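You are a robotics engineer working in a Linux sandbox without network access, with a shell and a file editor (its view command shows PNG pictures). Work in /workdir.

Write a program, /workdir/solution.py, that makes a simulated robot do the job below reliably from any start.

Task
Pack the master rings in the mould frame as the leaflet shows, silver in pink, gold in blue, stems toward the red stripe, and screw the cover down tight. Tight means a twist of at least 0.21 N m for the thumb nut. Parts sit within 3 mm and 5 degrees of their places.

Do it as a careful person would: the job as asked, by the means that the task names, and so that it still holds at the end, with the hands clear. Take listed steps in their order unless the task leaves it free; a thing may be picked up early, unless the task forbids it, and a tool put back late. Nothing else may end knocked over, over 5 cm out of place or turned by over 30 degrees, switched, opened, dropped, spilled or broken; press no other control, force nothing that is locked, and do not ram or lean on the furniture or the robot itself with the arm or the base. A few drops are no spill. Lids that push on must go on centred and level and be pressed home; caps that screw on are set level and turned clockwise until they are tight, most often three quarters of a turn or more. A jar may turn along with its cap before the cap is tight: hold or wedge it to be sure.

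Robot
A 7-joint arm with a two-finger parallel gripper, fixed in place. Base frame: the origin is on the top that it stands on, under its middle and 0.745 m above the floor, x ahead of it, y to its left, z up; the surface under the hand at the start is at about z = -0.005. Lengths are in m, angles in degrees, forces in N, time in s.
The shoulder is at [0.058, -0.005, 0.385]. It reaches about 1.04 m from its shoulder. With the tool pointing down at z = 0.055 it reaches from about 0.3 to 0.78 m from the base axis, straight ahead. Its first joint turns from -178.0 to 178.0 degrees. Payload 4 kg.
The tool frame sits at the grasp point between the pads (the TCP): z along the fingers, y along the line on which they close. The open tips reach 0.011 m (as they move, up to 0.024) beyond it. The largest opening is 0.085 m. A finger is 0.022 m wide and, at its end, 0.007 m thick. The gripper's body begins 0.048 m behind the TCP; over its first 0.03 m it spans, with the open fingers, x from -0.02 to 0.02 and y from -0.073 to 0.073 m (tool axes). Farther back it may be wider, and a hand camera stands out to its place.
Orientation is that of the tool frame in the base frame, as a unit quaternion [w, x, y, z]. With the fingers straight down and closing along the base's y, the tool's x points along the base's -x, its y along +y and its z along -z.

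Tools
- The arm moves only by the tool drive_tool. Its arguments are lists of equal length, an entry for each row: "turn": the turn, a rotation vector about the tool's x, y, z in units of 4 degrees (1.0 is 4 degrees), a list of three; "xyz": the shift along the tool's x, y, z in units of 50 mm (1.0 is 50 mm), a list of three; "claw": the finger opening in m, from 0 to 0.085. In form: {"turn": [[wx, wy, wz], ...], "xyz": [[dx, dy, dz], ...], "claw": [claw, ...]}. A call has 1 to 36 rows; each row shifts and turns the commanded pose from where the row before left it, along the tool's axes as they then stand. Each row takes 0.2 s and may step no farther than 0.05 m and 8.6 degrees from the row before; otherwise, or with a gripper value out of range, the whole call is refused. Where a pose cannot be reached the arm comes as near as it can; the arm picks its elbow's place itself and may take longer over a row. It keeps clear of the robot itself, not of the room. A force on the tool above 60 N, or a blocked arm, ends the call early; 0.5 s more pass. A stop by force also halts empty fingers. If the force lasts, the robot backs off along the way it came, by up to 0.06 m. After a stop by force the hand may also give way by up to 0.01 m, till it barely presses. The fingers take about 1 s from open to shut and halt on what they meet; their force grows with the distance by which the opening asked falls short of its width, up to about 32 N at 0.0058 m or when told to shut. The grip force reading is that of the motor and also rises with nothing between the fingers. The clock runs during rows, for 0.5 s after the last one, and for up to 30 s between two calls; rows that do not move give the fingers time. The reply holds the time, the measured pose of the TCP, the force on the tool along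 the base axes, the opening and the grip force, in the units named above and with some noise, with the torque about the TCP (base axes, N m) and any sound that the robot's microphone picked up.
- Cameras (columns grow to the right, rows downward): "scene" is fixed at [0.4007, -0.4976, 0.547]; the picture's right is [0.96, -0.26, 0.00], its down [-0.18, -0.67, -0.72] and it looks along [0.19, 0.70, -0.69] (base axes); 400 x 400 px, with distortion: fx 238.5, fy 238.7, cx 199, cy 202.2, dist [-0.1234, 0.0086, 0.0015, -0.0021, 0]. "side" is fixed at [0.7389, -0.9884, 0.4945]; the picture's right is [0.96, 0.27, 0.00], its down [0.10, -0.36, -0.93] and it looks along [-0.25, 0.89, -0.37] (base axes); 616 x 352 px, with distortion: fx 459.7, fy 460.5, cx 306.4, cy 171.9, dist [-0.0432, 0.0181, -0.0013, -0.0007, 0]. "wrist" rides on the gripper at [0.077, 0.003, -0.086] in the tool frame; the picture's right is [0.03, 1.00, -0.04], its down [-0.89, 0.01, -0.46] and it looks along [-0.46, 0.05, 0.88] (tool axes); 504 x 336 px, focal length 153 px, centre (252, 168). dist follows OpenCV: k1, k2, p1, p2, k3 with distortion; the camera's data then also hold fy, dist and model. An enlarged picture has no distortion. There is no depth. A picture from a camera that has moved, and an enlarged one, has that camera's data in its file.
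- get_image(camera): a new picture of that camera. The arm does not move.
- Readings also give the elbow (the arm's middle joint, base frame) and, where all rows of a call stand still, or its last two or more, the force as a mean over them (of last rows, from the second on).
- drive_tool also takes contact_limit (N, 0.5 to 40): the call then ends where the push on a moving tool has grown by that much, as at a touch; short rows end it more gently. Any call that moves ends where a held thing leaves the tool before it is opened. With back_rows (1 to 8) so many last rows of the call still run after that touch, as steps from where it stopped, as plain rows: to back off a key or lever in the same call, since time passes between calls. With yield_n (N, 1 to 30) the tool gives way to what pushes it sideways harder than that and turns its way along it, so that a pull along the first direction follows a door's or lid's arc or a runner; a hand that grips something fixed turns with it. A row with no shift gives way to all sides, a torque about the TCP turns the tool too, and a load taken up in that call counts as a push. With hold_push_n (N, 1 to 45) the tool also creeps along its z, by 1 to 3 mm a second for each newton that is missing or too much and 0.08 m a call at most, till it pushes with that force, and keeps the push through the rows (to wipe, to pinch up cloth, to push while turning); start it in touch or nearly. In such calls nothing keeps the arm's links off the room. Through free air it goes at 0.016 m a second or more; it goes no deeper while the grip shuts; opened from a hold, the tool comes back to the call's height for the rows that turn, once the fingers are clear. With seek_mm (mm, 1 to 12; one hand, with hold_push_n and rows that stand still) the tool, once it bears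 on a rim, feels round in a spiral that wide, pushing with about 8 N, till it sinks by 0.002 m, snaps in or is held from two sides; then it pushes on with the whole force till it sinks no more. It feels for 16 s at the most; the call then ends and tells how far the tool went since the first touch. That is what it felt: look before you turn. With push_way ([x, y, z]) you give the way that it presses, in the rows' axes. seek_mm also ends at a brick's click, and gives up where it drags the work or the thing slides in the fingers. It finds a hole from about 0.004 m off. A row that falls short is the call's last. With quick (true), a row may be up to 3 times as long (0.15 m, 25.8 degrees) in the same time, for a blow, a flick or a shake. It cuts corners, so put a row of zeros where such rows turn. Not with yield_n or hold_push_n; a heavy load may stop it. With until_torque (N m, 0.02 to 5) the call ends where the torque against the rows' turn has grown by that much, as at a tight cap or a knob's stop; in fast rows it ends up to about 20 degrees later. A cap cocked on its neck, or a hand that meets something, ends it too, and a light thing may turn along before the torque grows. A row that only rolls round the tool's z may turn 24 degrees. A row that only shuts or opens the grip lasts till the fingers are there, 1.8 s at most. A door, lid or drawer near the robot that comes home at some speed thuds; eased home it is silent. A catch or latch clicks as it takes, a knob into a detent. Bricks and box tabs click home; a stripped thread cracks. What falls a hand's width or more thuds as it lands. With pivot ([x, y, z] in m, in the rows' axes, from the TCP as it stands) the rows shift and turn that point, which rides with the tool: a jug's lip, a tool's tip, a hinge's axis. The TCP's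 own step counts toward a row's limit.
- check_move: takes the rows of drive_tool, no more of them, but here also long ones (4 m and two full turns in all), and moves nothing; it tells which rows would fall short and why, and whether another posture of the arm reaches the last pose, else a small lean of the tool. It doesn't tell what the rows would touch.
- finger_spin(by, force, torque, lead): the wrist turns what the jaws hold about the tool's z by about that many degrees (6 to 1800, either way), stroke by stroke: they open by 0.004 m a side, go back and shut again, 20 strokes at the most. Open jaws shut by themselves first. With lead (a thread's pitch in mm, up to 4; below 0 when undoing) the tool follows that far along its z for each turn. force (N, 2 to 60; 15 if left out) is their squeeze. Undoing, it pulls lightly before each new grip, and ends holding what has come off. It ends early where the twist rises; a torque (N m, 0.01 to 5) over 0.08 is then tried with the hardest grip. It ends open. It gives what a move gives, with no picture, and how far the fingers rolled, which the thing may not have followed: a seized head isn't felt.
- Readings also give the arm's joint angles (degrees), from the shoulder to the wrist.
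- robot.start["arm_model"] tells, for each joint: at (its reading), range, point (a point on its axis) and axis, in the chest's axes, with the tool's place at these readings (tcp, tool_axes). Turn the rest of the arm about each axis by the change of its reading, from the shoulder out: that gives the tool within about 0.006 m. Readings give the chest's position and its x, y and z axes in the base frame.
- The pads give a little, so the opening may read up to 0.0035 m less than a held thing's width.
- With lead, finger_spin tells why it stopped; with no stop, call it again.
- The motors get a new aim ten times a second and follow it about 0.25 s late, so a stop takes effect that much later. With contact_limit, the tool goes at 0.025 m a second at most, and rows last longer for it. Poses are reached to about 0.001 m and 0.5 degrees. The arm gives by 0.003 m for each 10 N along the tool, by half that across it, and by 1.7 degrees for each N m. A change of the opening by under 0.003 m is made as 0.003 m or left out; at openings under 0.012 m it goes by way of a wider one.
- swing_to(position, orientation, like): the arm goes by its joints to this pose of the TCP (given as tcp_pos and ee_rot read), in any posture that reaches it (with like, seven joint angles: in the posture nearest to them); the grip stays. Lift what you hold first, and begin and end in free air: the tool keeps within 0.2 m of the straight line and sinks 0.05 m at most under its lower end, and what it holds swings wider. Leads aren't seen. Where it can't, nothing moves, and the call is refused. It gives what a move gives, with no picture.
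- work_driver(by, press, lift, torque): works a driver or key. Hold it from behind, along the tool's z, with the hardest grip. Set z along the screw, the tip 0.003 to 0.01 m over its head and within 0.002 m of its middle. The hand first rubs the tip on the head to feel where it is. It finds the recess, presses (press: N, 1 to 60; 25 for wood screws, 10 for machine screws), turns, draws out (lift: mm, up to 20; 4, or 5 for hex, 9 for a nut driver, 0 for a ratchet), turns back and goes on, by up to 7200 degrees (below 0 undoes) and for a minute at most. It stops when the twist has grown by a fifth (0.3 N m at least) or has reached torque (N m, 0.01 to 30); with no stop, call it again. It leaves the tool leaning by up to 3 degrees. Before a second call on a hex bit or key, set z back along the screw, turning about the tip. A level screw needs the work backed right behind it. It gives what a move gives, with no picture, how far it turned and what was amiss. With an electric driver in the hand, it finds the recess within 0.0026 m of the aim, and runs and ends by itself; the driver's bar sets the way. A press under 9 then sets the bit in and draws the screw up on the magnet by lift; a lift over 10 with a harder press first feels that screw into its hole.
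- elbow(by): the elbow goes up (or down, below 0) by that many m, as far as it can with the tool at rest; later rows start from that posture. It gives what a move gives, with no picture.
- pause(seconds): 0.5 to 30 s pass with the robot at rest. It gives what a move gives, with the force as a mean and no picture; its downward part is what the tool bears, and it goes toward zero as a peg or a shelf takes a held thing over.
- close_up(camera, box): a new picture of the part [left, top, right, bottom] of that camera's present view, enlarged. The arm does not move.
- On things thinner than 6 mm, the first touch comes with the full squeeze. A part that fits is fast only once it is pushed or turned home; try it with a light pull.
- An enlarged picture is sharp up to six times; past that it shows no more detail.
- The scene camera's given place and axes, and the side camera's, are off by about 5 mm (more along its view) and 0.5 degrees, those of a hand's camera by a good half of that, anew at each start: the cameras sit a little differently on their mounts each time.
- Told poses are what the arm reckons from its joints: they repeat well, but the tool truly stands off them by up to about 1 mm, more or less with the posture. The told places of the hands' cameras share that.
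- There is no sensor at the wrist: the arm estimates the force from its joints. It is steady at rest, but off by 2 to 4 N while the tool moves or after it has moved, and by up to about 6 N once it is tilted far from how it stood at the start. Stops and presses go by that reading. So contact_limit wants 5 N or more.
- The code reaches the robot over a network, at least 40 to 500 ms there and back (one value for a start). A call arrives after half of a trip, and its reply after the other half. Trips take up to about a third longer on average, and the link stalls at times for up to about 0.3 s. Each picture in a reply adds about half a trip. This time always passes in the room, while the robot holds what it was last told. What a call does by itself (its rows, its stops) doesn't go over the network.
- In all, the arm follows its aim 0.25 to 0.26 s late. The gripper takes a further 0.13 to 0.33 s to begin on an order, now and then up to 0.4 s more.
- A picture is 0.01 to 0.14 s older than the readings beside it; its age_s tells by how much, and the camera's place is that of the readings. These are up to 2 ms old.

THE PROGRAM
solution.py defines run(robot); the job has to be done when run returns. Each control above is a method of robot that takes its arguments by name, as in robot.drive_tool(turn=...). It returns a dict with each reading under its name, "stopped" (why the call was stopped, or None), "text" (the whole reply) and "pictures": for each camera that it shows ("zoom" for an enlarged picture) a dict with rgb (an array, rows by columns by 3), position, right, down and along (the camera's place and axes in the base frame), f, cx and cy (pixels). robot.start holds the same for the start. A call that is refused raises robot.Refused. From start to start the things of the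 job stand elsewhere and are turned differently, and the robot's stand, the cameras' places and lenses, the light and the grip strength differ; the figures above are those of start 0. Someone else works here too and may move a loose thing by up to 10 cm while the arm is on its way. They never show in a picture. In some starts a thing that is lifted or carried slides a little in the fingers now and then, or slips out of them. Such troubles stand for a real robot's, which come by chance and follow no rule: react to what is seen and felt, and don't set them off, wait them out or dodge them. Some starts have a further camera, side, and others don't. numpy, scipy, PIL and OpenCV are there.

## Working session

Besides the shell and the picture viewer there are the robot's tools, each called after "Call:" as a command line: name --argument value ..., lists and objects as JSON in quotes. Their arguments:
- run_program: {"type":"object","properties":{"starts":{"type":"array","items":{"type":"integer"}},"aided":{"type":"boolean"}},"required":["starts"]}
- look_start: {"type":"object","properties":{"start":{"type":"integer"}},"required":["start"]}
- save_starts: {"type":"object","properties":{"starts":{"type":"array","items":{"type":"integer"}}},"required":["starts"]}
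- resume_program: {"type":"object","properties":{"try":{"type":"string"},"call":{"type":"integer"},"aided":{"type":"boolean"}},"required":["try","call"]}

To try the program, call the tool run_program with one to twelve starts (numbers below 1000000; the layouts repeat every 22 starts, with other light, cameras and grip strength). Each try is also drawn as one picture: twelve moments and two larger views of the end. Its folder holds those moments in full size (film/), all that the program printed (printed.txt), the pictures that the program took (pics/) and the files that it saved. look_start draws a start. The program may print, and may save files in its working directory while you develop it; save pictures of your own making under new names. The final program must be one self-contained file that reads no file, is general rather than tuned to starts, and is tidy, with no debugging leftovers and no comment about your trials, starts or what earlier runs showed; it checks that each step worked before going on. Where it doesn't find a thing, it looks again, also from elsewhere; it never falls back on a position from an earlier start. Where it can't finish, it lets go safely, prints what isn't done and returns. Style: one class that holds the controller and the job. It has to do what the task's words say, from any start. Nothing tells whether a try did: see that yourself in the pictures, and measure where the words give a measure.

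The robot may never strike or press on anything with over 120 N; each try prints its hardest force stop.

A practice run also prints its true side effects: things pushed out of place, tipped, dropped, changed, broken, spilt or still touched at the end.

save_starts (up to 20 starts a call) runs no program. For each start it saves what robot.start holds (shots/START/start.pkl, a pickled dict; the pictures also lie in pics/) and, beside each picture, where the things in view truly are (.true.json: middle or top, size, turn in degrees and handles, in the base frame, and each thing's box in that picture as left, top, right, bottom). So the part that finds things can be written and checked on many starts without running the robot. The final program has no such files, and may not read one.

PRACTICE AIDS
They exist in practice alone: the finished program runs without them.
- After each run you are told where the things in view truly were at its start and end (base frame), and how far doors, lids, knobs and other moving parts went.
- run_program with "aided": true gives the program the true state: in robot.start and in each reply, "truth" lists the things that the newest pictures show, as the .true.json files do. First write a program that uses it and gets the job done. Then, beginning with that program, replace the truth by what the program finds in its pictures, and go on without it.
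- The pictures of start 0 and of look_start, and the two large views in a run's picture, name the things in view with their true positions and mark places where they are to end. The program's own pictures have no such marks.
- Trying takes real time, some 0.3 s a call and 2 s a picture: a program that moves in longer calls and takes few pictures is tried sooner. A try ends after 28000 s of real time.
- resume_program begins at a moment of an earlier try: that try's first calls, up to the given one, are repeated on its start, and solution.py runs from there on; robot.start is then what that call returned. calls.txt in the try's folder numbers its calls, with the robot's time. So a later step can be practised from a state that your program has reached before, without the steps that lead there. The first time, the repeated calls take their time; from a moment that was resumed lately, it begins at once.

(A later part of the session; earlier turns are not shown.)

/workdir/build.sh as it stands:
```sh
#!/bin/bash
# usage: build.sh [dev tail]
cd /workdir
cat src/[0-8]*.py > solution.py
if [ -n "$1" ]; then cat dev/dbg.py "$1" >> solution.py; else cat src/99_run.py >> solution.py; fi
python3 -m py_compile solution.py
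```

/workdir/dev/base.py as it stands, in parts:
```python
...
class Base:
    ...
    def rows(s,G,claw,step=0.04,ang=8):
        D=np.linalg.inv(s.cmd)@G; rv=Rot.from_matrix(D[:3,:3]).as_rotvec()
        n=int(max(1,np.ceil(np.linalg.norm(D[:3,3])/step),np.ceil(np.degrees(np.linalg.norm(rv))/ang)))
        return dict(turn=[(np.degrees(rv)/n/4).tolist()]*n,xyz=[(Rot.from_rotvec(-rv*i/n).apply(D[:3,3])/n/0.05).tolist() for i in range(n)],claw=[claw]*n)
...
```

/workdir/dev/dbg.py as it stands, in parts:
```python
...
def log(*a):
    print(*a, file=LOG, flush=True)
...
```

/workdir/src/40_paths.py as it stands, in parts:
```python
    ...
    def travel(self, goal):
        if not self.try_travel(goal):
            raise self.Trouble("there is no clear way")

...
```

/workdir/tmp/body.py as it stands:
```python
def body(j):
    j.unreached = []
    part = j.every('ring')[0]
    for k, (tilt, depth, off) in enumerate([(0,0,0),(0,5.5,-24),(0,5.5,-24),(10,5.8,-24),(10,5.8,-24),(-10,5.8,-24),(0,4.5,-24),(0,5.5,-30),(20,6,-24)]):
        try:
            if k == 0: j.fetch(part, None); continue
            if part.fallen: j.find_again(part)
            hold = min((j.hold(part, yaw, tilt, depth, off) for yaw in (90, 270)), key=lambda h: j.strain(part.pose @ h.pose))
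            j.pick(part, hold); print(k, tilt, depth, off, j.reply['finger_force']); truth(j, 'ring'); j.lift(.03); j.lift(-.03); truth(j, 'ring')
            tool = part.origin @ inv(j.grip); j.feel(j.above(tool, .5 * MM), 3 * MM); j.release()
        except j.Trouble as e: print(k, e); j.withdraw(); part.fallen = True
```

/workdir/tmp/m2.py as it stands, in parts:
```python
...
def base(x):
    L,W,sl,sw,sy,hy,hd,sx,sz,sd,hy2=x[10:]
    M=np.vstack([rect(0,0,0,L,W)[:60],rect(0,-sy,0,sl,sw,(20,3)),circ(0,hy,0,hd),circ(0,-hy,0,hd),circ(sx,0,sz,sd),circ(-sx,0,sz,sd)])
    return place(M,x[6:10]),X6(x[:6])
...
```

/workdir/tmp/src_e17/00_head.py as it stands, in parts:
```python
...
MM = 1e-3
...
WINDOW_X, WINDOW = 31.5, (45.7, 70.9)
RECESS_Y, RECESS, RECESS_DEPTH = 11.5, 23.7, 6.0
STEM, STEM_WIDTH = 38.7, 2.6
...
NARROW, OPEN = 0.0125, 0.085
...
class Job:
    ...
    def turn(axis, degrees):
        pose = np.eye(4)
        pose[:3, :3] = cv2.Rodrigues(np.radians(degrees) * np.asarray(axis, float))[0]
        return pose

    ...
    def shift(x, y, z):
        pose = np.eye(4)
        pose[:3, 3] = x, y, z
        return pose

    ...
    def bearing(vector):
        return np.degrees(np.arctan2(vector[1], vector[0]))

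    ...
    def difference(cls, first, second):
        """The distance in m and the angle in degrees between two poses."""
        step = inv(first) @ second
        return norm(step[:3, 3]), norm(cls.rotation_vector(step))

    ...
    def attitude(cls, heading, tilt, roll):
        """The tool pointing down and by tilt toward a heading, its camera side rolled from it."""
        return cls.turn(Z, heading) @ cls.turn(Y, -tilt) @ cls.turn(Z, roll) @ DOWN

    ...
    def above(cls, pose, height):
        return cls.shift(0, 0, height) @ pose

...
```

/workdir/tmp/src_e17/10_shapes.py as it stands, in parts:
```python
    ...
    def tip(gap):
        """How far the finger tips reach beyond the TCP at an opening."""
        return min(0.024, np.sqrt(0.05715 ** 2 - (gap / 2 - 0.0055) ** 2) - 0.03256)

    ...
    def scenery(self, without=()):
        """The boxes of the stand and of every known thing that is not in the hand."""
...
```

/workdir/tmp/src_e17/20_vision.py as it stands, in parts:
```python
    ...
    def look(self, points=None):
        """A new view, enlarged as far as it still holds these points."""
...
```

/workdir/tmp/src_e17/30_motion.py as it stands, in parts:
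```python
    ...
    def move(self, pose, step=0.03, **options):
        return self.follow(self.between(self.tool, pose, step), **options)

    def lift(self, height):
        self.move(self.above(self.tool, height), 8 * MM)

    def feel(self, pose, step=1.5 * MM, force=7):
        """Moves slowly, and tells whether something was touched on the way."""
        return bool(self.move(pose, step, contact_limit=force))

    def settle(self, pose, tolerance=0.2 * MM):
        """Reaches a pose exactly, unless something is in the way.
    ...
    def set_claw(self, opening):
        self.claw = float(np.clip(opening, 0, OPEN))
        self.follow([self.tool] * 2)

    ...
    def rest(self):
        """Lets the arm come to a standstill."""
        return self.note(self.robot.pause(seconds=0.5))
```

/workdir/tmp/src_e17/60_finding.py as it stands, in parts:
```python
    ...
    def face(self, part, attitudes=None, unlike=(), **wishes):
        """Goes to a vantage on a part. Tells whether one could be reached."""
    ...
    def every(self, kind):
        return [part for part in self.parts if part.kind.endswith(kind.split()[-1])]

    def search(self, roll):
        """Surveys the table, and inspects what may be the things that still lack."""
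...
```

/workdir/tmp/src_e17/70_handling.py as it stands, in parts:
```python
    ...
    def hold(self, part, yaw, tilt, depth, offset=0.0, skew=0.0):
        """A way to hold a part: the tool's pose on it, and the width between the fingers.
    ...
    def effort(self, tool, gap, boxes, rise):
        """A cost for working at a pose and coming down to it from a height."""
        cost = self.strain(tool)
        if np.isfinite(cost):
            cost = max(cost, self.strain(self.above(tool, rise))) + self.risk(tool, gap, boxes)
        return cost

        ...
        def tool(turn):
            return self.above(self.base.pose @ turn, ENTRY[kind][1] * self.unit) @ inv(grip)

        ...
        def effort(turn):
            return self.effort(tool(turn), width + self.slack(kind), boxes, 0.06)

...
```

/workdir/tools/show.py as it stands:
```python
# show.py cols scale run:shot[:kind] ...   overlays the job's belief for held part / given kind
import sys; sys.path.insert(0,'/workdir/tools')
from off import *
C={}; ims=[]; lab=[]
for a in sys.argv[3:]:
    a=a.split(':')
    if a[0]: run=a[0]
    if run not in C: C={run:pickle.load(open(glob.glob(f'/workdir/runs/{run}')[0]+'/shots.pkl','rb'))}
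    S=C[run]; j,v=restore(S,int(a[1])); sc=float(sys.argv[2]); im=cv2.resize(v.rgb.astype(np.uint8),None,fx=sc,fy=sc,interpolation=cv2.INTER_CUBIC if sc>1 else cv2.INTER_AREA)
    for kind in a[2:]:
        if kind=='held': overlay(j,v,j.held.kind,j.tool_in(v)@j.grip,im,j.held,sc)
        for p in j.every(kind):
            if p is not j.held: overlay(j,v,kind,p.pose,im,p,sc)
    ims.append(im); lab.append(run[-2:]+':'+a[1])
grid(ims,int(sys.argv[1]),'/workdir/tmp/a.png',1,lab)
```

View /workdir/tmp/a.png

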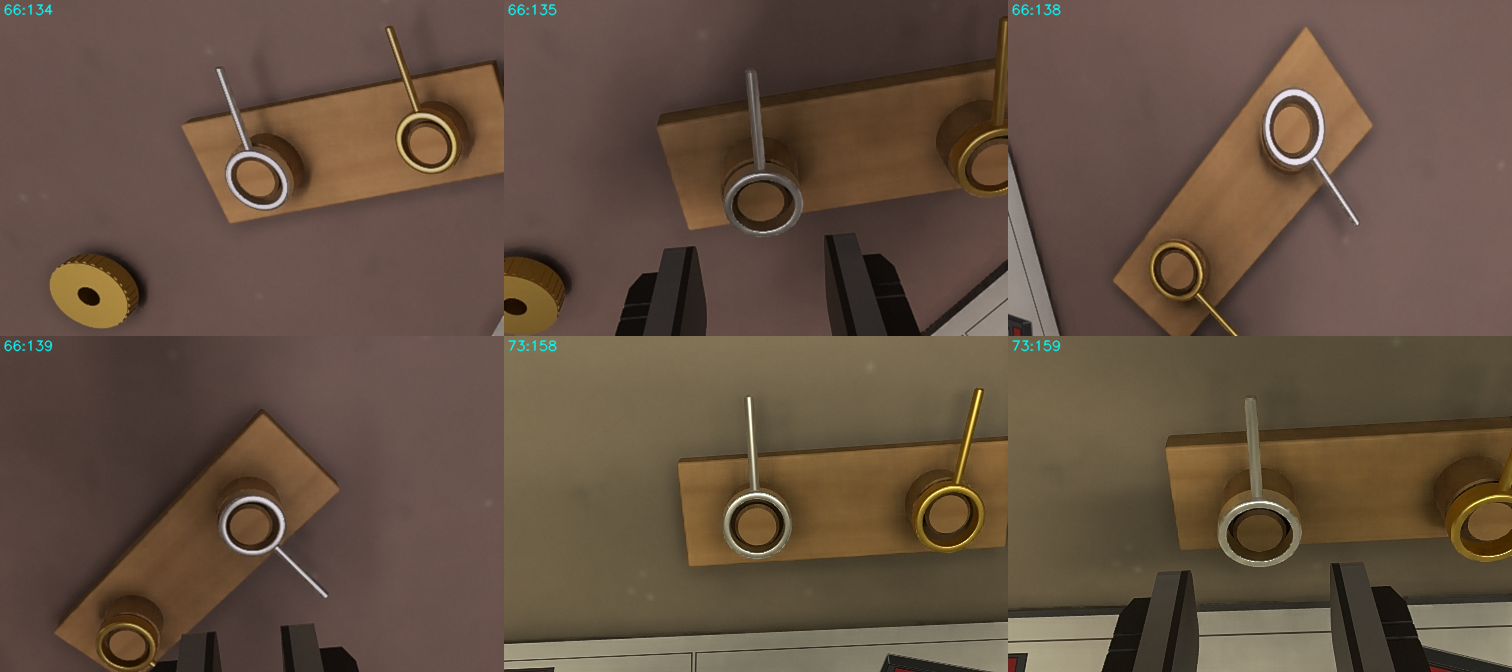

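```bash
cd /workdir && cat > tools/lg.sh <<'E'
#!/bin/bash
# usage: lg.sh run lines regex
sed -n "$2p" /workdir/runs/$1/log.txt | grep -E "${3:-.}" | sed 's#assemble/install/##; s#run/run/##; s#fetch/##; s/ M \[[^]]*\]//; s/ q \[[^]]*\]//; s/ t[0-9.]* / /; s/  */ /g; s/ cpu.*//; s/{.contact_limit.: [0-9]*}//; s/stopped in row/row/; s/: the force on the tool ch.*/ touch/; s/; the commanded.*//' | cut -c1-150
E
chmod +x tools/lg.sh; tools/lg.sh 051_start76 715,1155 'choose_hold|DBG close_in|pick/feel|pick/lift|TROUBLE|pick/set_claw.* 2[0-9]\.[0-9] *($|stop)|slipped'; grep -nE "shot .*pick/close_in" runs/051_start76/log.txt | awk '$1+0>726{printf "%s ",$3}'; echo;  grep -nE "shot .*pick/close_in" runs/051_start77/log.txt | awk '$1+0>948{printf "%s ",$3}'
```

```text
#574 pick/lift 5 [ 713.5 -229. 74.4] F [1.1, 1.2, -1.8] gap 20.8 25.9 
DBG TROUBLE the ring slipped out of the fingers place/close_in/try_travel/move/follow/note
DBG choose_hold ring yaw -90 tilt 5 direct True
DBG close_in ring [ 531.3 -153.1 24.8] -47.4 TRUE [ 0.4 0.7 -0.8] yaw 0.4 tilt 8/9
#614 pick/feel 3  [ 517.6 -165.3 47.7] F [0.6, 0.6, -0.5] gap 12.7 0.0 
#616 pick/lift 5 [ 517.7 -165.6 64.2] F [0.3, 1.1, -1.8] gap 0.0 21.1 row 3: the held thing left the tool
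DBG TROUBLE the ring slipped out of the fingers pick/lift/move/follow/note
DBG choose_hold ring yaw -90 tilt 5 direct True
DBG close_in ring [ 531.7 -153. 24.2] -46.2 TRUE [0.6 0.9 0.1] yaw 0.2 tilt 8/8
#648 pick/feel 3  [ 517.2 -166.2 46.7] F [-0.3, -0.2, 0.5] gap 12.7 0.0 
#649 pick/set_claw 2 [ 519.4 -165.3 48.9] F [0.9, 0.0, 3.5] gap 0.0 20.8 
#650 pick/lift 5 [ 517.7 -165.9 81.8] F [0.7, -0.1, -1.7] gap 0.0 20.5 
DBG TROUBLE the ring slipped out of the fingers pick/lift/move/follow/note
DBG choose_hold ring yaw 90 tilt -0 direct True
DBG close_in ring [ 531.7 -152.2 23.2] -46.6 TRUE [ 0.4 -0.5 1. ] yaw -0.4 tilt 8/8
#685 pick/feel 3  [ 518.2 -167.8 47.4] F [0.9, -0.7, 3.5] gap 12.7 0.1 
DBG TROUBLE the fingers do not get round the ring pick
DBG choose_hold ring yaw -90 tilt 5 direct True
DBG close_in ring [ 531.7 -152.9 23.9] -46.6 TRUE [-0. 0.1 0.3] yaw -0.4 tilt 8/8
#721 pick/feel 3  [ 518.7 -167.2 46.5] F [0.7, -0.3, -2.2] gap 12.7 0.1 
#723 pick/lift 5 [ 518.5 -166.4 49.4] F [0.5, 0.8, -1.1] gap 0.0 21.6 row 2: the force on the tool passed its limit at 60 N (the 
DBG TROUBLE the ring slipped out of the fingers pick/lift/move/follow/note
DBG choose_hold ring yaw 90 tilt -5 direct True
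DBG close_in ring [ 532. -153.9 23.2] -54.2 TRUE [0.8 0.4 1. ] yaw 0.2 tilt 8/8
#759 pick/feel 3  [ 516.6 -165.2 46.5] F [0.4, 0.2, -0.7] gap 12.7 0.3 
#760 pick/set_claw 2 [ 516.6 -165.3 46.8] F [-0.3, -0.3, -0.7] gap 2.5 20.2 
#761 pick/lift 5 [ 516.9 -165.1 63.9] F [1.1, 0.3, -1.1] gap 0.0 20.4 row 3: the held thing left the tool
DBG TROUBLE the ring slipped out of the fingers pick/lift/move/follow/note
DBG choose_hold ring yaw 90 tilt -5 direct True
DBG close_in ring [ 534.7 -152.1 22.6] -49.3 TRUE [0.5 0.3 0.4] yaw 0.3 tilt 8/8
#799 pick/feel 3  [ 520.8 -164.7 45.6] F [0.8, 0.2, -1.8] gap 12.7 0.1 
#800 pick/set_claw 2 [ 520.9 -164.9 45.9] F [0.9, -0.1, -1.2] gap 2.5 20.8 
#801 pick/lift 5 [ 520.2 -164.6 63.6] F [0.9, -0.1, -2.1] gap 0.0 20.8 row 3: the held thing left the tool
DBG TROUBLE the ring slipped out of the fingers pick/lift/move/follow/note
DBG choose_hold ring yaw 90 tilt -5 direct True
DBG close_in ring [ 534.9 -152.6 23. ] -50.3 TRUE [0.2 0.5 0.2] yaw 0.3 tilt 8/7
#835 pick/feel 3  [ 521.3 -164.5 45.4] F [1.3, -0.2, -0.3] gap 12.7 0.3 
#836 pick/set_claw 2 [ 521.4 -164.5 45.6] F [1.7, 0.0, -1.3] gap 2.5 20.6 
#837 pick/lift 5 [ 520.9 -164.1 65.2] F [1.3, 0.6, -1.7] gap 0.0 20.5 row 3: the held thing left the tool
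DBG TROUBLE the ring slipped out of the fingers pick/lift/move/follow/note
DBG choose_hold ring yaw -90 tilt 5 direct True
DBG close_in ring [ 534.1 -152.7 23.8] -47.8 TRUE [ 0.1 1.2 -0.5] yaw -0.2 tilt 8/8
#876 pick/feel 3  [ 520. -165.4 46.5] F [0.5, -0.3, -1.1] gap 12.7 0.1 
#877 pick/set_claw 2 [ 521.4 -165.1 48.8] F [2.4, 1.0, 3.4] gap 0.0 20.9 
#878 pick/lift 5 [ 520.6 -165.2 82. ] F [1.2, 0.4, -1.1] gap 0.0 21.2 
DBG TROUBLE the ring slipped out of the fingers pick/lift/move/follow/note
147 148 155 156 163 164 171 172 179 180 187 188 195 196 203 204 
185 186 194 195 202 203 210 211 218 219 226 227 232 233 
```

```bash
cd /workdir && tools/lg.sh 051_start77 940,1370 'choose_hold|DBG close_in|pick/feel|pick/lift|TROUBLE|pick/set_claw.* 2[0-9]\.[0-9] *($|stop)|slipped|DBG probe|measure ring'; python3 tools/show.py 3 1 051_start76:147 :148 :204 051_start77:186 :195 :233
```

```text
DBG TROUBLE the ring slipped out of the fingers place/settle/follow/note
DBG measure ring [518.4 123.1 -1.4] -178.2 False TRUE [ -3.2 -20.3 1.3] yaw 167.2 tilt 31/48
DBG measure ring [523.3 159.9 22.7] -10.9 True TRUE [1.5 0.7 0.8] yaw -0.1 tilt 31/31
DBG probe 0.42
DBG TROUBLE the ring does not sit in its place confirm
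DBG measure ring [524.7 156.6 10.9] -9.6 False TRUE [ 2.7 2.9 13.9] yaw 1.6 tilt 32/2
DBG measure ring [526.4 158.8 22.8] -21.2 True TRUE [3.4 1. 4.4] yaw 13.2 tilt 32/33
DBG choose_hold ring yaw 90 tilt 0 direct True
DBG measure ring [525.3 160.3 25.2] -8.4 True TRUE [ 0.7 -0.9 -0.8] yaw 0.4 tilt 32/32
DBG TROUBLE the ring has moved pick/close_in
DBG measure ring [527.9 161.4 17.6] -15.1 False TRUE [ 3.8 -1.8 7.4] yaw 7.1 tilt 32/24
DBG measure ring [526.3 158.8 24.9] -7.5 True TRUE [-0.4 0.5 -0.4] yaw -0.5 tilt 32/32
DBG choose_hold ring yaw -85 tilt 9 direct False
DBG measure ring [526.5 158.6 24. ] -8.3 True TRUE [0. 0.7 0.7] yaw 0.3 tilt 32/33
DBG close_in ring [526.4 158.6 23.9] -8.2 TRUE [0.2 0.7 0.7] yaw 0.2 tilt 32/33
#856 pick/feel 3  [524.1 137.8 45.4] F [-1.2, 1.3, 2.4] gap 12.8 0.0 
#857 pick/set_claw 2 [526.2 137.6 47.7] F [0.6, 1.1, 0.9] gap 0.0 28.8 row 2: the held thing left the tool
#858 pick/lift 5 [526.4 137.6 82.6] F [1.3, 0.7, -0.2] gap 0.0 28.9 
DBG TROUBLE the ring slipped out of the fingers pick/lift/move/follow/note
DBG measure ring [529.2 159. 11.4] -8.3 False TRUE [-1.3 -2.3 7.8] yaw 4.3 tilt 31/18
DBG measure ring [525.4 159.1 24.4] -4.2 True TRUE [-0.3 0.2 -0.8] yaw 0.2 tilt 31/30
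DBG choose_hold ring yaw -80 tilt 17 direct False
DBG measure ring [526.4 159. 24.1] -4.6 True TRUE [-1. 0.2 0.2] yaw 0.6 tilt 31/31
DBG close_in ring [526.5 159. 24.1] -4.6 TRUE [-1.1 0.2 0.2] yaw 0.6 tilt 31/31
#895 pick/feel 3  [526.5 139.2 48. ] F [-0.4, 1.8, 1.1] gap 12.8 0.1 row 3 touch
DBG TROUBLE the fingers do not get round the ring pick
DBG measure ring [522.8 161.1 12.3] 3.1 False TRUE [ 2.1 -4. 6.5] yaw -7.1 tilt 31/18
DBG measure ring [525.7 158.7 23.7] -4.6 True TRUE [-0.2 0.6 0.1] yaw 0.6 tilt 31/31
DBG choose_hold ring yaw -77 tilt 21 direct False
DBG measure ring [526.1 159. 23.6] -4.6 True TRUE [-0.5 0.3 0.4] yaw 0.6 tilt 31/30
DBG close_in ring [526.1 159.2 23.5] -4.5 TRUE [-0.5 0.1 0.4] yaw 0.5 tilt 31/30
#929 pick/feel 3  [525.7 139.8 46.6] F [-0.9, 1.5, 3.0] gap 12.8 0.1 row 3 touch
DBG TROUBLE the fingers do not get round the ring pick
DBG measure ring [528. 164.4 12. ] -6.1 False TRUE [-0.1 -7.3 1.4] yaw 2.1 tilt 30/30
DBG measure ring [525.6 158.9 23.6] -4.2 True TRUE [-0.2 0.5 -0.1] yaw 0.2 tilt 30/31
DBG choose_hold ring yaw 90 tilt 0 direct True
DBG measure ring [524.8 160. 24.9] -4.8 True TRUE [-0. -0.7 -1.2] yaw 0.8 tilt 30/31
DBG close_in ring [524.8 160. 24.9] -4.8 TRUE [-0. -0.7 -1.2] yaw 0.8 tilt 30/31
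#966 pick/feel 5  [517.9 157.9 42.9] F [1.1, -0.5, 1.7] gap 30.4 0.3 row 5 touch
DBG TROUBLE the fingers do not get round the ring pick
DBG measure ring [525.1 159.5 23.8] -0.8 True TRUE [-0. -0. -0.1] yaw -3.2 tilt 31/32
DBG choose_hold ring yaw 70 tilt 29 direct False
DBG measure ring [524.6 159.3 24.3] -3.6 True TRUE [ 0.8 0.1 -0.2] yaw -0.4 tilt 31/30
DBG close_in ring [524.6 159.5 24.3] -3.6 TRUE [ 0.7 -0.1 -0.2] yaw -0.4 tilt 31/30
#997 pick/feel 3  [524.5 130.3 45.6] F [-0.9, 0.0, 3.5] gap 12.8 0.0 
#998 pick/set_claw 2 [526.3 129.7 47.9] F [1.4, 0.4, 3.9] gap 0.0 28.9 row 2: the held thing left the tool
#999 pick/lift 5 [525.9 130.2 82.5] F [0.1, 0.1, 0.5] gap 0.0 28.7 
DBG TROUBLE the ring slipped out of the fingers pick/lift/move/follow/note
DBG measure ring [527.8 161.1 7.6] -2.9 True TRUE [-0.1 -5.2 11.1] yaw 2.9 tilt 30/17
DBG choose_hold ring yaw 90 tilt 0 direct True
DBG measure ring [525.2 158.6 22.4] -0.3 True TRUE [1. 0.6 0.9] yaw 0.3 tilt 30/28
DBG TROUBLE the ring has moved pick/close_in
```

View /workdir/tmp/a.png

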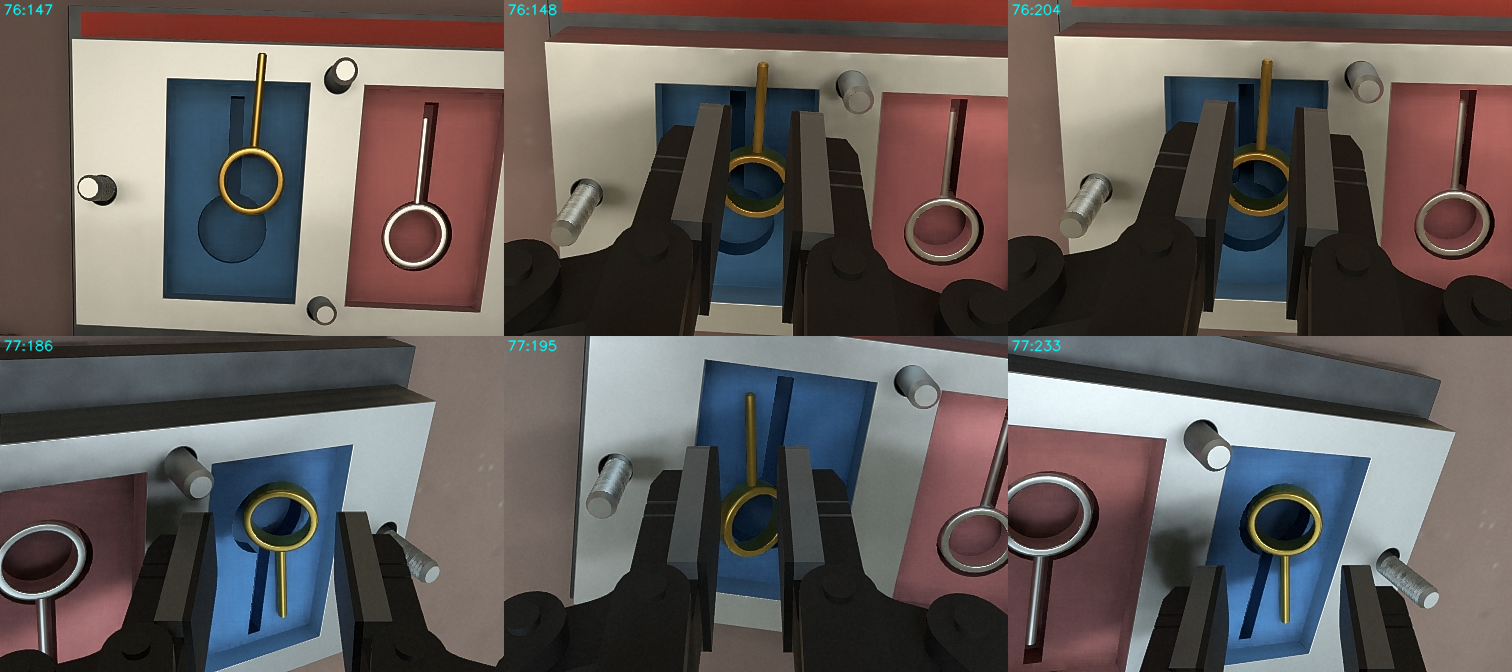

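```bash
cd /workdir && cat tools/resume.py dev/t_rings.py; grep -n "choose_hold ring" -A1 runs/051_start76/log.txt | cut -c1-90 | head -9; grep -n "choose_hold ring" -A1 runs/051_start77/log.txt | cut -c1-90 | head -9; grep -m1 "DBG calibrate" runs/051_start7[67]/log.txt | cut -c1-90
```

```text
# usage: resume.py try call body.py   (body.py defines body(j))
import sys,pickle,zlib,base64,os,subprocess,re,numpy as np
t,n,body=sys.argv[1],int(sys.argv[2]),sys.argv[3]; d='/workdir/runs/'+t
if os.path.exists(d+'/states.pkl'):
    P=pickle.load(open(d+'/states.pkl','rb')); start,H,state=P['start'],P['heights'],P['states'][n]
else:
    S=pickle.load(open(d+'/shots.pkl','rb')); start,H=S[0]['start'],S[0]['heights']
    k=max(int(m[2]) for m in re.finditer(r'#(\d+) shot (\d+)',open(d+'/log.txt').read()) if int(m[1])<=n); state=S[k]['state']
start=dict(start); w=dict(start['pictures']['wrist']); w['rgb']=np.zeros_like(w['rgb']); start['pictures']={'wrist':w}
blob=base64.b64encode(zlib.compress(pickle.dumps(dict(start=start,heights=H,state=state,n=n)))).decode()
open('/workdir/tmp/tail.py','w').write(open(body).read()+f"\nBLOB = '{blob}'\ndef run(robot):\n    guarded(*resumed(robot, BLOB), body)\n")
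subprocess.run(['/workdir/build.sh','tmp/tail.py'])
def body(j):
    j.unreached = []
    silver, gold = j.every('ring'); span = (gold.pose - silver.pose)[:2, 3]
    j.rests.append(j.box(j.shift(*silver.pose[:2, 3] + span / 2, j.table) @ j.turn(Z, j.bearing(span)), *np.multiply(RING_REST, j.unit)))
    Job.take_stock = lambda s: None
    j.steps = [s for s in j.steps if s[0] == 'ring'][:1]
    j.run(); truth(j, 'ring', 'bed')
626:DBG choose_hold ring yaw -90 tilt 10 direct True cpu 0.1
627-#505 t770.5 assemble/install/fetch/pick/set_claw 2  [556.1 -89.9 117.2] q [ -7  43   2
--
687:DBG choose_hold ring yaw 90 tilt 0 direct True cpu 0.2
688-#551 t844.4 assemble/install/fetch/pick/set_claw 2  [556.7 -89.2 116.8] q [ -7  43   2
--
757:DBG choose_hold ring yaw -90 tilt 5 direct True cpu 0.6
758-#603 t924.2 assemble/install/fetch/pick/set_claw 2  [512.6 -61.7 114.2] q [ -6  44   4
--
838:DBG choose_hold ring yaw -90 tilt 0 direct True cpu 0.1
839-#664 t1075.5 assemble/install/fetch/pick/set_claw 2  [469.1 110.1 107.6] q [ 14  42  -
--
907:DBG choose_hold ring yaw 90 tilt 0 direct True cpu 0.2
908-#717 t1150.1 assemble/install/fetch/pick/set_claw 2  [472.2 204.5 107.4] q [ 27  44   
--
1037:DBG choose_hold ring yaw 90 tilt 0 direct True cpu 0.7
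1038-#810 t1318.5 assemble/install/fetch/pick/set_claw 2  [456.9  48.  118.6] q [  6  39  
--
runs/051_start76/log.txt:DBG calibrate True unit 0.9515 table -6.42 corr [-0.24  1.62  4.5
runs/051_start77/log.txt:DBG calibrate True unit 0.9587 table -4.01 corr [ 2.52  0.22 -4.1
```

```bash
cd /workdir && cat >> dev/dbg.py <<'E'
def where(j, ring, seat, note=''):
    """true ring centre relative to its seat"""
    j.look(); g = inv(j.base.pose @ seat)
    ts = [t for t in j.robot.truth if t['name'] == 'master ring']
    if not ts: print(note, 'unseen'); return None
    t = ts[-1 if ring.colour == 'gold' else 0]
    p = j.shift(*t['centre']) @ j.turn(Z, t['yaw']) @ j.shift(0, (STEM - 11) / 2 * j.unit, 3 * j.unit)
    print(note, np.round((g @ p)[:3, 3] * 1e3, 1), round(j.bearing((g @ p)[:3, 0])), 'tilt', t['tilt'], '| F', j.reply['ft_force'])
    return p
E
cat > tmp/b.py <<'E'
def body(j):
    j.unreached = []
    ring = next(r for r in j.every('ring') if r.colour == 'gold')
    seat = j.shift(*np.multiply((WINDOW_X, RECESS_Y, 11.5), j.unit))
    p = where(j, ring, seat, 'start'); goal = j.base.pose @ seat
    tips = min((j.attitude(y, 0, 0) @ j.shift(0, 0, -j.tip(0)) for y in (90, 270)), key=lambda t: j.effort(j.above(p @ t, .01), 0, j.scenery([ring]), .05))
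    j.set_claw(0); j.travel(j.above(p @ tips, 0.03))
    j.feel(j.above(p @ tips, -0.004), 1 * MM, 6); z = j.tool[2, 3]
    where(j, ring, seat, 'pressed')
    end = goal @ tips; end[2, 3] = z
    print(j.feel(end, 1.5 * MM, 20))
    where(j, ring, seat, 'dragged')
    j.lift(0.04); where(j, ring, seat, 'lifted')
E
python3 tools/resume.py 051_start76 602 tmp/b.py
```

```text
(no output)
```

Call:
resume_program --try "051_start76" --call 602 --aided true

```text
start 76: the program ran to its end; ended at 944 s after 12 calls; force stops 0; side effects: none; picture: runs/052_start76/film.png
truly, at the start (base frame, m): mould clamp base middle [0.517, -0.132, 0.019], turned -45.0 degrees; double mould frame middle [0.668, -0.314, 0.002], turned 146.0 degrees; cover plate middle [0.38, 0.037, 0.006], turned 139.0 degrees; guide pin middle [0.622, -0.026, 0.015], turned 161.0 degrees; rubber bed middle [0.269, -0.111, -0.001], turned -83.0 degrees; master ring middle [0.762, -0.263, 0.016], turned 131.0 degrees; rubber pad middle [0.311, 0.16, 0.008], turned -65.0 degrees; guide pin middle [0.593, -0.002, 0.015], turned 48.0 degrees; rubber bed middle [0.484, 0.272, -0.001], turned -100.0 degrees; master ring middle [0.724, -0.219, 0.016], turned 132.0 degrees; rubber pad middle [0.892, -0.271, 0.008], turned -66.0 degrees; thumb nut middle [0.772, -0.206, 0.0], turned -146.0 degrees; thumb nut middle [0.648, -0.165, 0.0], turned 155.0 degrees; ring rest middle [0.733, -0.249, 0.005], turned 132.0 degrees; pin block middle [0.575, 0.012, 0.0], turned 141.0 degrees; leaflet middle [0.714, 0.087, 0.135], turned -42.0 degrees
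truly, at the end (base frame, m): mould clamp base middle [0.517, -0.132, 0.019], turned -45.0 degrees; double mould frame middle [0.518, -0.132, 0.015], turned -45.0 degrees; cover plate middle [0.38, 0.037, 0.006], turned 139.0 degrees; guide pin middle [0.492, -0.157, 0.017], turned -104.0 degrees; rubber bed middle [0.496, -0.111, 0.011], turned -44.0 degrees; master ring middle [0.495, -0.113, 0.014], turned -44.0 degrees; rubber pad middle [0.311, 0.16, 0.008], turned -65.0 degrees; guide pin middle [0.542, -0.107, 0.017], turned 166.0 degrees; rubber bed middle [0.539, -0.153, 0.011], turned -45.0 degrees; master ring middle [0.526, -0.159, 0.022], turned -53.0 degrees; rubber pad middle [0.892, -0.271, 0.008], turned -66.0 degrees; thumb nut middle [0.772, -0.206, 0.0], turned -146.0 degrees; thumb nut middle [0.648, -0.165, 0.0], turned 155.0 degrees; pin block middle [0.575, 0.012, 0.0], turned 141.0 degrees; ring rest middle [0.733, -0.25, 0.005], turned 132.0 degrees; leaflet middle [0.714, 0.087, 0.135], turned -42.0 degrees
start [ -4.2 -15.2   9. ] -2 tilt 8 | F [-0.1, 0.2, -1.5]
pressed [ -4.2 -15.2   9. ] -2 tilt 8 | F [-0.2, 1.6, 4.8]
False
dragged [-1.6 -7.6 14. ] -10 tilt 29 | F [1.1, 2.4, 0.2]
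lifted [ -2.  -10.4   8. ] -8 tilt 7 | F [0.2, 1.9, -3.1]
real 17 cpu 1 MB 213
```

```bash
cd /workdir && cat > tmp/b.py <<'E'
def body(j):
    j.unreached = []
    ring = next(r for r in j.every('ring') if r.colour == 'gold')
    j.set_claw(NARROW); j.face(ring)
    seat = inv(j.base.pose) @ ring.pose
    p = where(j, ring, seat, 'start'); seat = inv(j.base.pose) @ p
    for tilt, depth in ((0, 9), (0, 7), (0, 6), (0, 5.3), (0, 4.6), (25, 9), (25, 7), (25, 6), (0, 4)):
        ring.pose = p
        tool = p @ j.hold(ring, 90, tilt, depth, -24).pose
        j.set_claw(NARROW)
        if j.difference(j.tool, tool)[0] > 0.05: j.travel(j.above(tool, 0.03))
        j.move(j.above(tool, 0.01)); j.settle(tool); t0 = j.tool.copy()
        j.set_claw(0); g = j.gap; up = j.tool[2, 3] - t0[2, 3]
        j.lift(0.003); j.rest(); j.rest()
        where(j, ring, seat, f'{tilt} {depth} gap {g} {j.gap} up {up*1e3:.1f}')
        j.move(t0); j.set_claw(NARROW); j.lift(0.015)
        p = where(j, ring, seat, '    after')
E
python3 tools/resume.py 051_start76 550 tmp/b.py
```

```text
(no output)
```

Call:
resume_program --try "051_start76" --call 550 --aided true

```text
start 76: the program ran to its end; ended at 1011 s after 166 calls; force stops 0; side effects: none; picture: runs/053_start76/film.png
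truly, at the start (base frame, m): mould clamp base middle [0.517, -0.132, 0.019], turned -45.0 degrees; double mould frame middle [0.668, -0.314, 0.002], turned 146.0 degrees; cover plate middle [0.38, 0.037, 0.006], turned 139.0 degrees; guide pin middle [0.622, -0.026, 0.015], turned 161.0 degrees; rubber bed middle [0.269, -0.111, -0.001], turned -83.0 degrees; master ring middle [0.762, -0.263, 0.016], turned 131.0 degrees; rubber pad middle [0.311, 0.16, 0.008], turned -65.0 degrees; guide pin middle [0.593, -0.002, 0.015], turned 48.0 degrees; rubber bed middle [0.484, 0.272, -0.001], turned -100.0 degrees; master ring middle [0.724, -0.219, 0.016], turned 132.0 degrees; rubber pad middle [0.892, -0.271, 0.008], turned -66.0 degrees; thumb nut middle [0.772, -0.206, 0.0], turned -146.0 degrees; thumb nut middle [0.648, -0.165, 0.0], turned 155.0 degrees; ring rest middle [0.733, -0.249, 0.005], turned 132.0 degrees; pin block middle [0.575, 0.012, 0.0], turned 141.0 degrees; leaflet middle [0.714, 0.087, 0.135], turned -42.0 degrees
truly, at the end (base frame, m): mould clamp base middle [0.517, -0.132, 0.019], turned -45.0 degrees; double mould frame middle [0.518, -0.132, 0.015], turned -45.0 degrees; cover plate middle [0.38, 0.037, 0.006], turned 139.0 degrees; guide pin middle [0.492, -0.157, 0.017], turned -104.0 degrees; rubber bed middle [0.496, -0.111, 0.011], turned -44.0 degrees; master ring middle [0.495, -0.113, 0.014], turned -44.0 degrees; rubber pad middle [0.311, 0.16, 0.008], turned -65.0 degrees; guide pin middle [0.542, -0.107, 0.017], turned 166.0 degrees; rubber bed middle [0.539, -0.153, 0.011], turned -45.0 degrees; master ring middle [0.723, -0.221, 0.006], turned 124.0 degrees; rubber pad middle [0.892, -0.271, 0.008], turned -66.0 degrees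; thumb nut middle [0.772, -0.206, 0.0], turned -146.0 degrees; thumb nut middle [0.648, -0.165, 0.0], turned 155.0 degrees; ring rest middle [0.732, -0.253, 0.005], turned 135.0 degrees; wooden block middle [0.892, -0.271, -0.001], turned -66.0 degrees; mould carton middle [0.987, -0.14, 0.028], turned -29.0 degrees
start [-0.6  0.1  0.6] 0 tilt 0 | F [0.2, 2.6, -2.9]
0 9 gap 0.0025 0.0025 up 0.4 [ 0. -0.  3.] 0 tilt 0 | F [0.4, 0.5, -0.5]
    after [-0.7 -0.7  0. ] 0 tilt 0 | F [-0.6, 1.6, -0.8]
0 7 gap 0.0025 0.0025 up 0.5 [-1.4 -0.1  4. ] 0 tilt 0 | F [0.8, 0.7, -2.1]
    after [-2.1 -0.8  0. ] 0 tilt 0 | F [0.0, 0.8, -1.6]
0 6 gap 0.0025 0.0025 up 0.1 [-2.1 -0.8  3. ] 0 tilt 0 | F [0.6, 0.3, -2.0]
    after [-2.1 -0.8  0. ] 0 tilt 0 | F [0.6, 0.5, -0.9]
0 5.3 gap 0.0025 0.0025 up -0.1 [-2.1 -0.8  3. ] 0 tilt 0 | F [0.2, 0.7, 0.0]
    after [-2.1 -0.8  0. ] 0 tilt 0 | F [1.4, 1.0, -0.5]
0 4.6 gap 0.0 0.0 up 0.2 [-1.8 -1.6 -8. ] -4 tilt 43 | F [0.1, -0.4, -2.0]
    after [-1.9 -0.2 -8. ] -4 tilt 43 | F [0.5, 0.1, -1.5]
25 9 gap 0.0 0.0 up 0.0 [-1.9 -0.2 -8. ] -4 tilt 43 | F [2.7, 0.0, -1.7]
    after [-1.9 -0.2 -8. ] -4 tilt 43 | F [1.0, -0.7, -1.4]
25 7 gap 0.0 0.0 up 0.0 [-1.9 -0.2 -8. ] -4 tilt 43 | F [0.3, -0.5, -1.0]
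    after [-1.9 -0.2 -8. ] -4 tilt 43 | F [0.1, 0.2, -1.9]
25 6 gap 0.0 0.0 up 0.0 [-1.9 -0.2 -8. ] -4 tilt 43 | F [1.0, -0.5, -2.4]
    after [-1.9 -0.2 -8. ] -4 tilt 43 | F [-0.2, -0.4, -1.9]
0 4 gap 0.0 0.0 up -0.1 [  1.8   1.3 -10. ] -8 tilt 70 | F [0.7, 1.4, -1.0]
    after [  1.8   1.3 -10. ] -8 tilt 70 | F [0.8, 0.4, -1.4]
real 82 cpu 1 MB 213
```

```bash
cd /workdir && cat > tools/depthstat.py <<'E'
import glob,re,sys
kind=sys.argv[1]; rows=[]
for f in sorted(sum((glob.glob(g) for g in sys.argv[2:]),[])):
    L=open(f).read().splitlines()
    for i,l in enumerate(L):
        m=re.match(rf'DBG choose_hold {kind} yaw (\S+) tilt (\S+) direct True',l)
        if not m: continue
        ci=fe=cl=None; res=''
        for k in L[i+1:i+120]:
            if 'choose_hold' in k or 'DBG place' in k: break
            if k.startswith(f'DBG close_in {kind}'): ci=k
            if 'pick/feel' in k or 'pick/settle' in k: fe=k
            if 'pick/set_claw' in k and fe: cl=k
            if 'TROUBLE' in k: res='MISS' if 'missed' in k else 'LIFT' if 'pick/lift' in k else 'slip' if 'slipped' in k else 'other'; break
        if not(ci and cl): continue
        p=[float(x) for x in re.search(r'\[([^\]]*)\]',ci)[1].split()]
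        t=re.search(r'TRUE \[([^\]]*)\]',ci); z0=float(re.search(r'\[([^\]]*)\] q',fe)[1].split()[2])
        if t: rows.append((round((24 if kind=='ring' else 22.1)+p[2]-z0+float(t[1].split()[2]),1),m[2],res))
print(kind,' '.join(f"{d}{'t'+t if t not in('0','-0') else ''}{r}" for d,t,r in sorted(rows)))
E
for k in pad bed ring; do python3 tools/depthstat.py $k 'runs/031*/log.txt' 'runs/03[45]*/log.txt' 'runs/051*/log.txt'; done
```

```text
pad 2.7t-10 2.9 3.0 3.1 3.2t-5 3.2 3.3 3.4 3.4slip 3.5 3.5 3.6 3.6 3.6 3.6slip 3.8t5slip 3.9 3.9 3.9t5 4.1 4.1slip 4.2slip 4.5 4.5slip 4.7 4.7 4.8 5.6
bed 1.6 2.4 2.8t-10slip 2.8t5 3.0t-10 3.1t-15 3.1t-20slip 3.1slip 3.2t-10slip 3.2slip 3.2t5slip 3.3 3.3 3.4slip 3.4t5LIFT 3.6t-5 3.7t-5slip 3.7 3.7slip 3.8 3.8 3.8 3.8 3.8 3.8 3.9 3.9slip 4.0t-5 4.0 4.0 4.1slip 4.2t5 4.4slip 4.5 4.5 4.7slip 4.9
ring 0.3t5LIFT 0.8t5LIFT 1.4t-5LIFT 1.6t5LIFT 1.7t-5LIFT 1.7t5LIFT 1.8t-5LIFT 2.2t-5 2.2t-5MISS 2.4t-5MISS 2.7 2.7slip 2.9 3.0t10 3.1 3.1LIFT 3.2 3.2 3.2t15 3.3t-5 3.4 3.4t15 3.5slip 3.6 3.8slip 3.8slip 4.0 4.0t5 4.1 4.2 4.2 4.2 4.4 4.4 4.4slip 4.5 4.5LIFT 4.5slip 4.6 4.7t5 5.2
```

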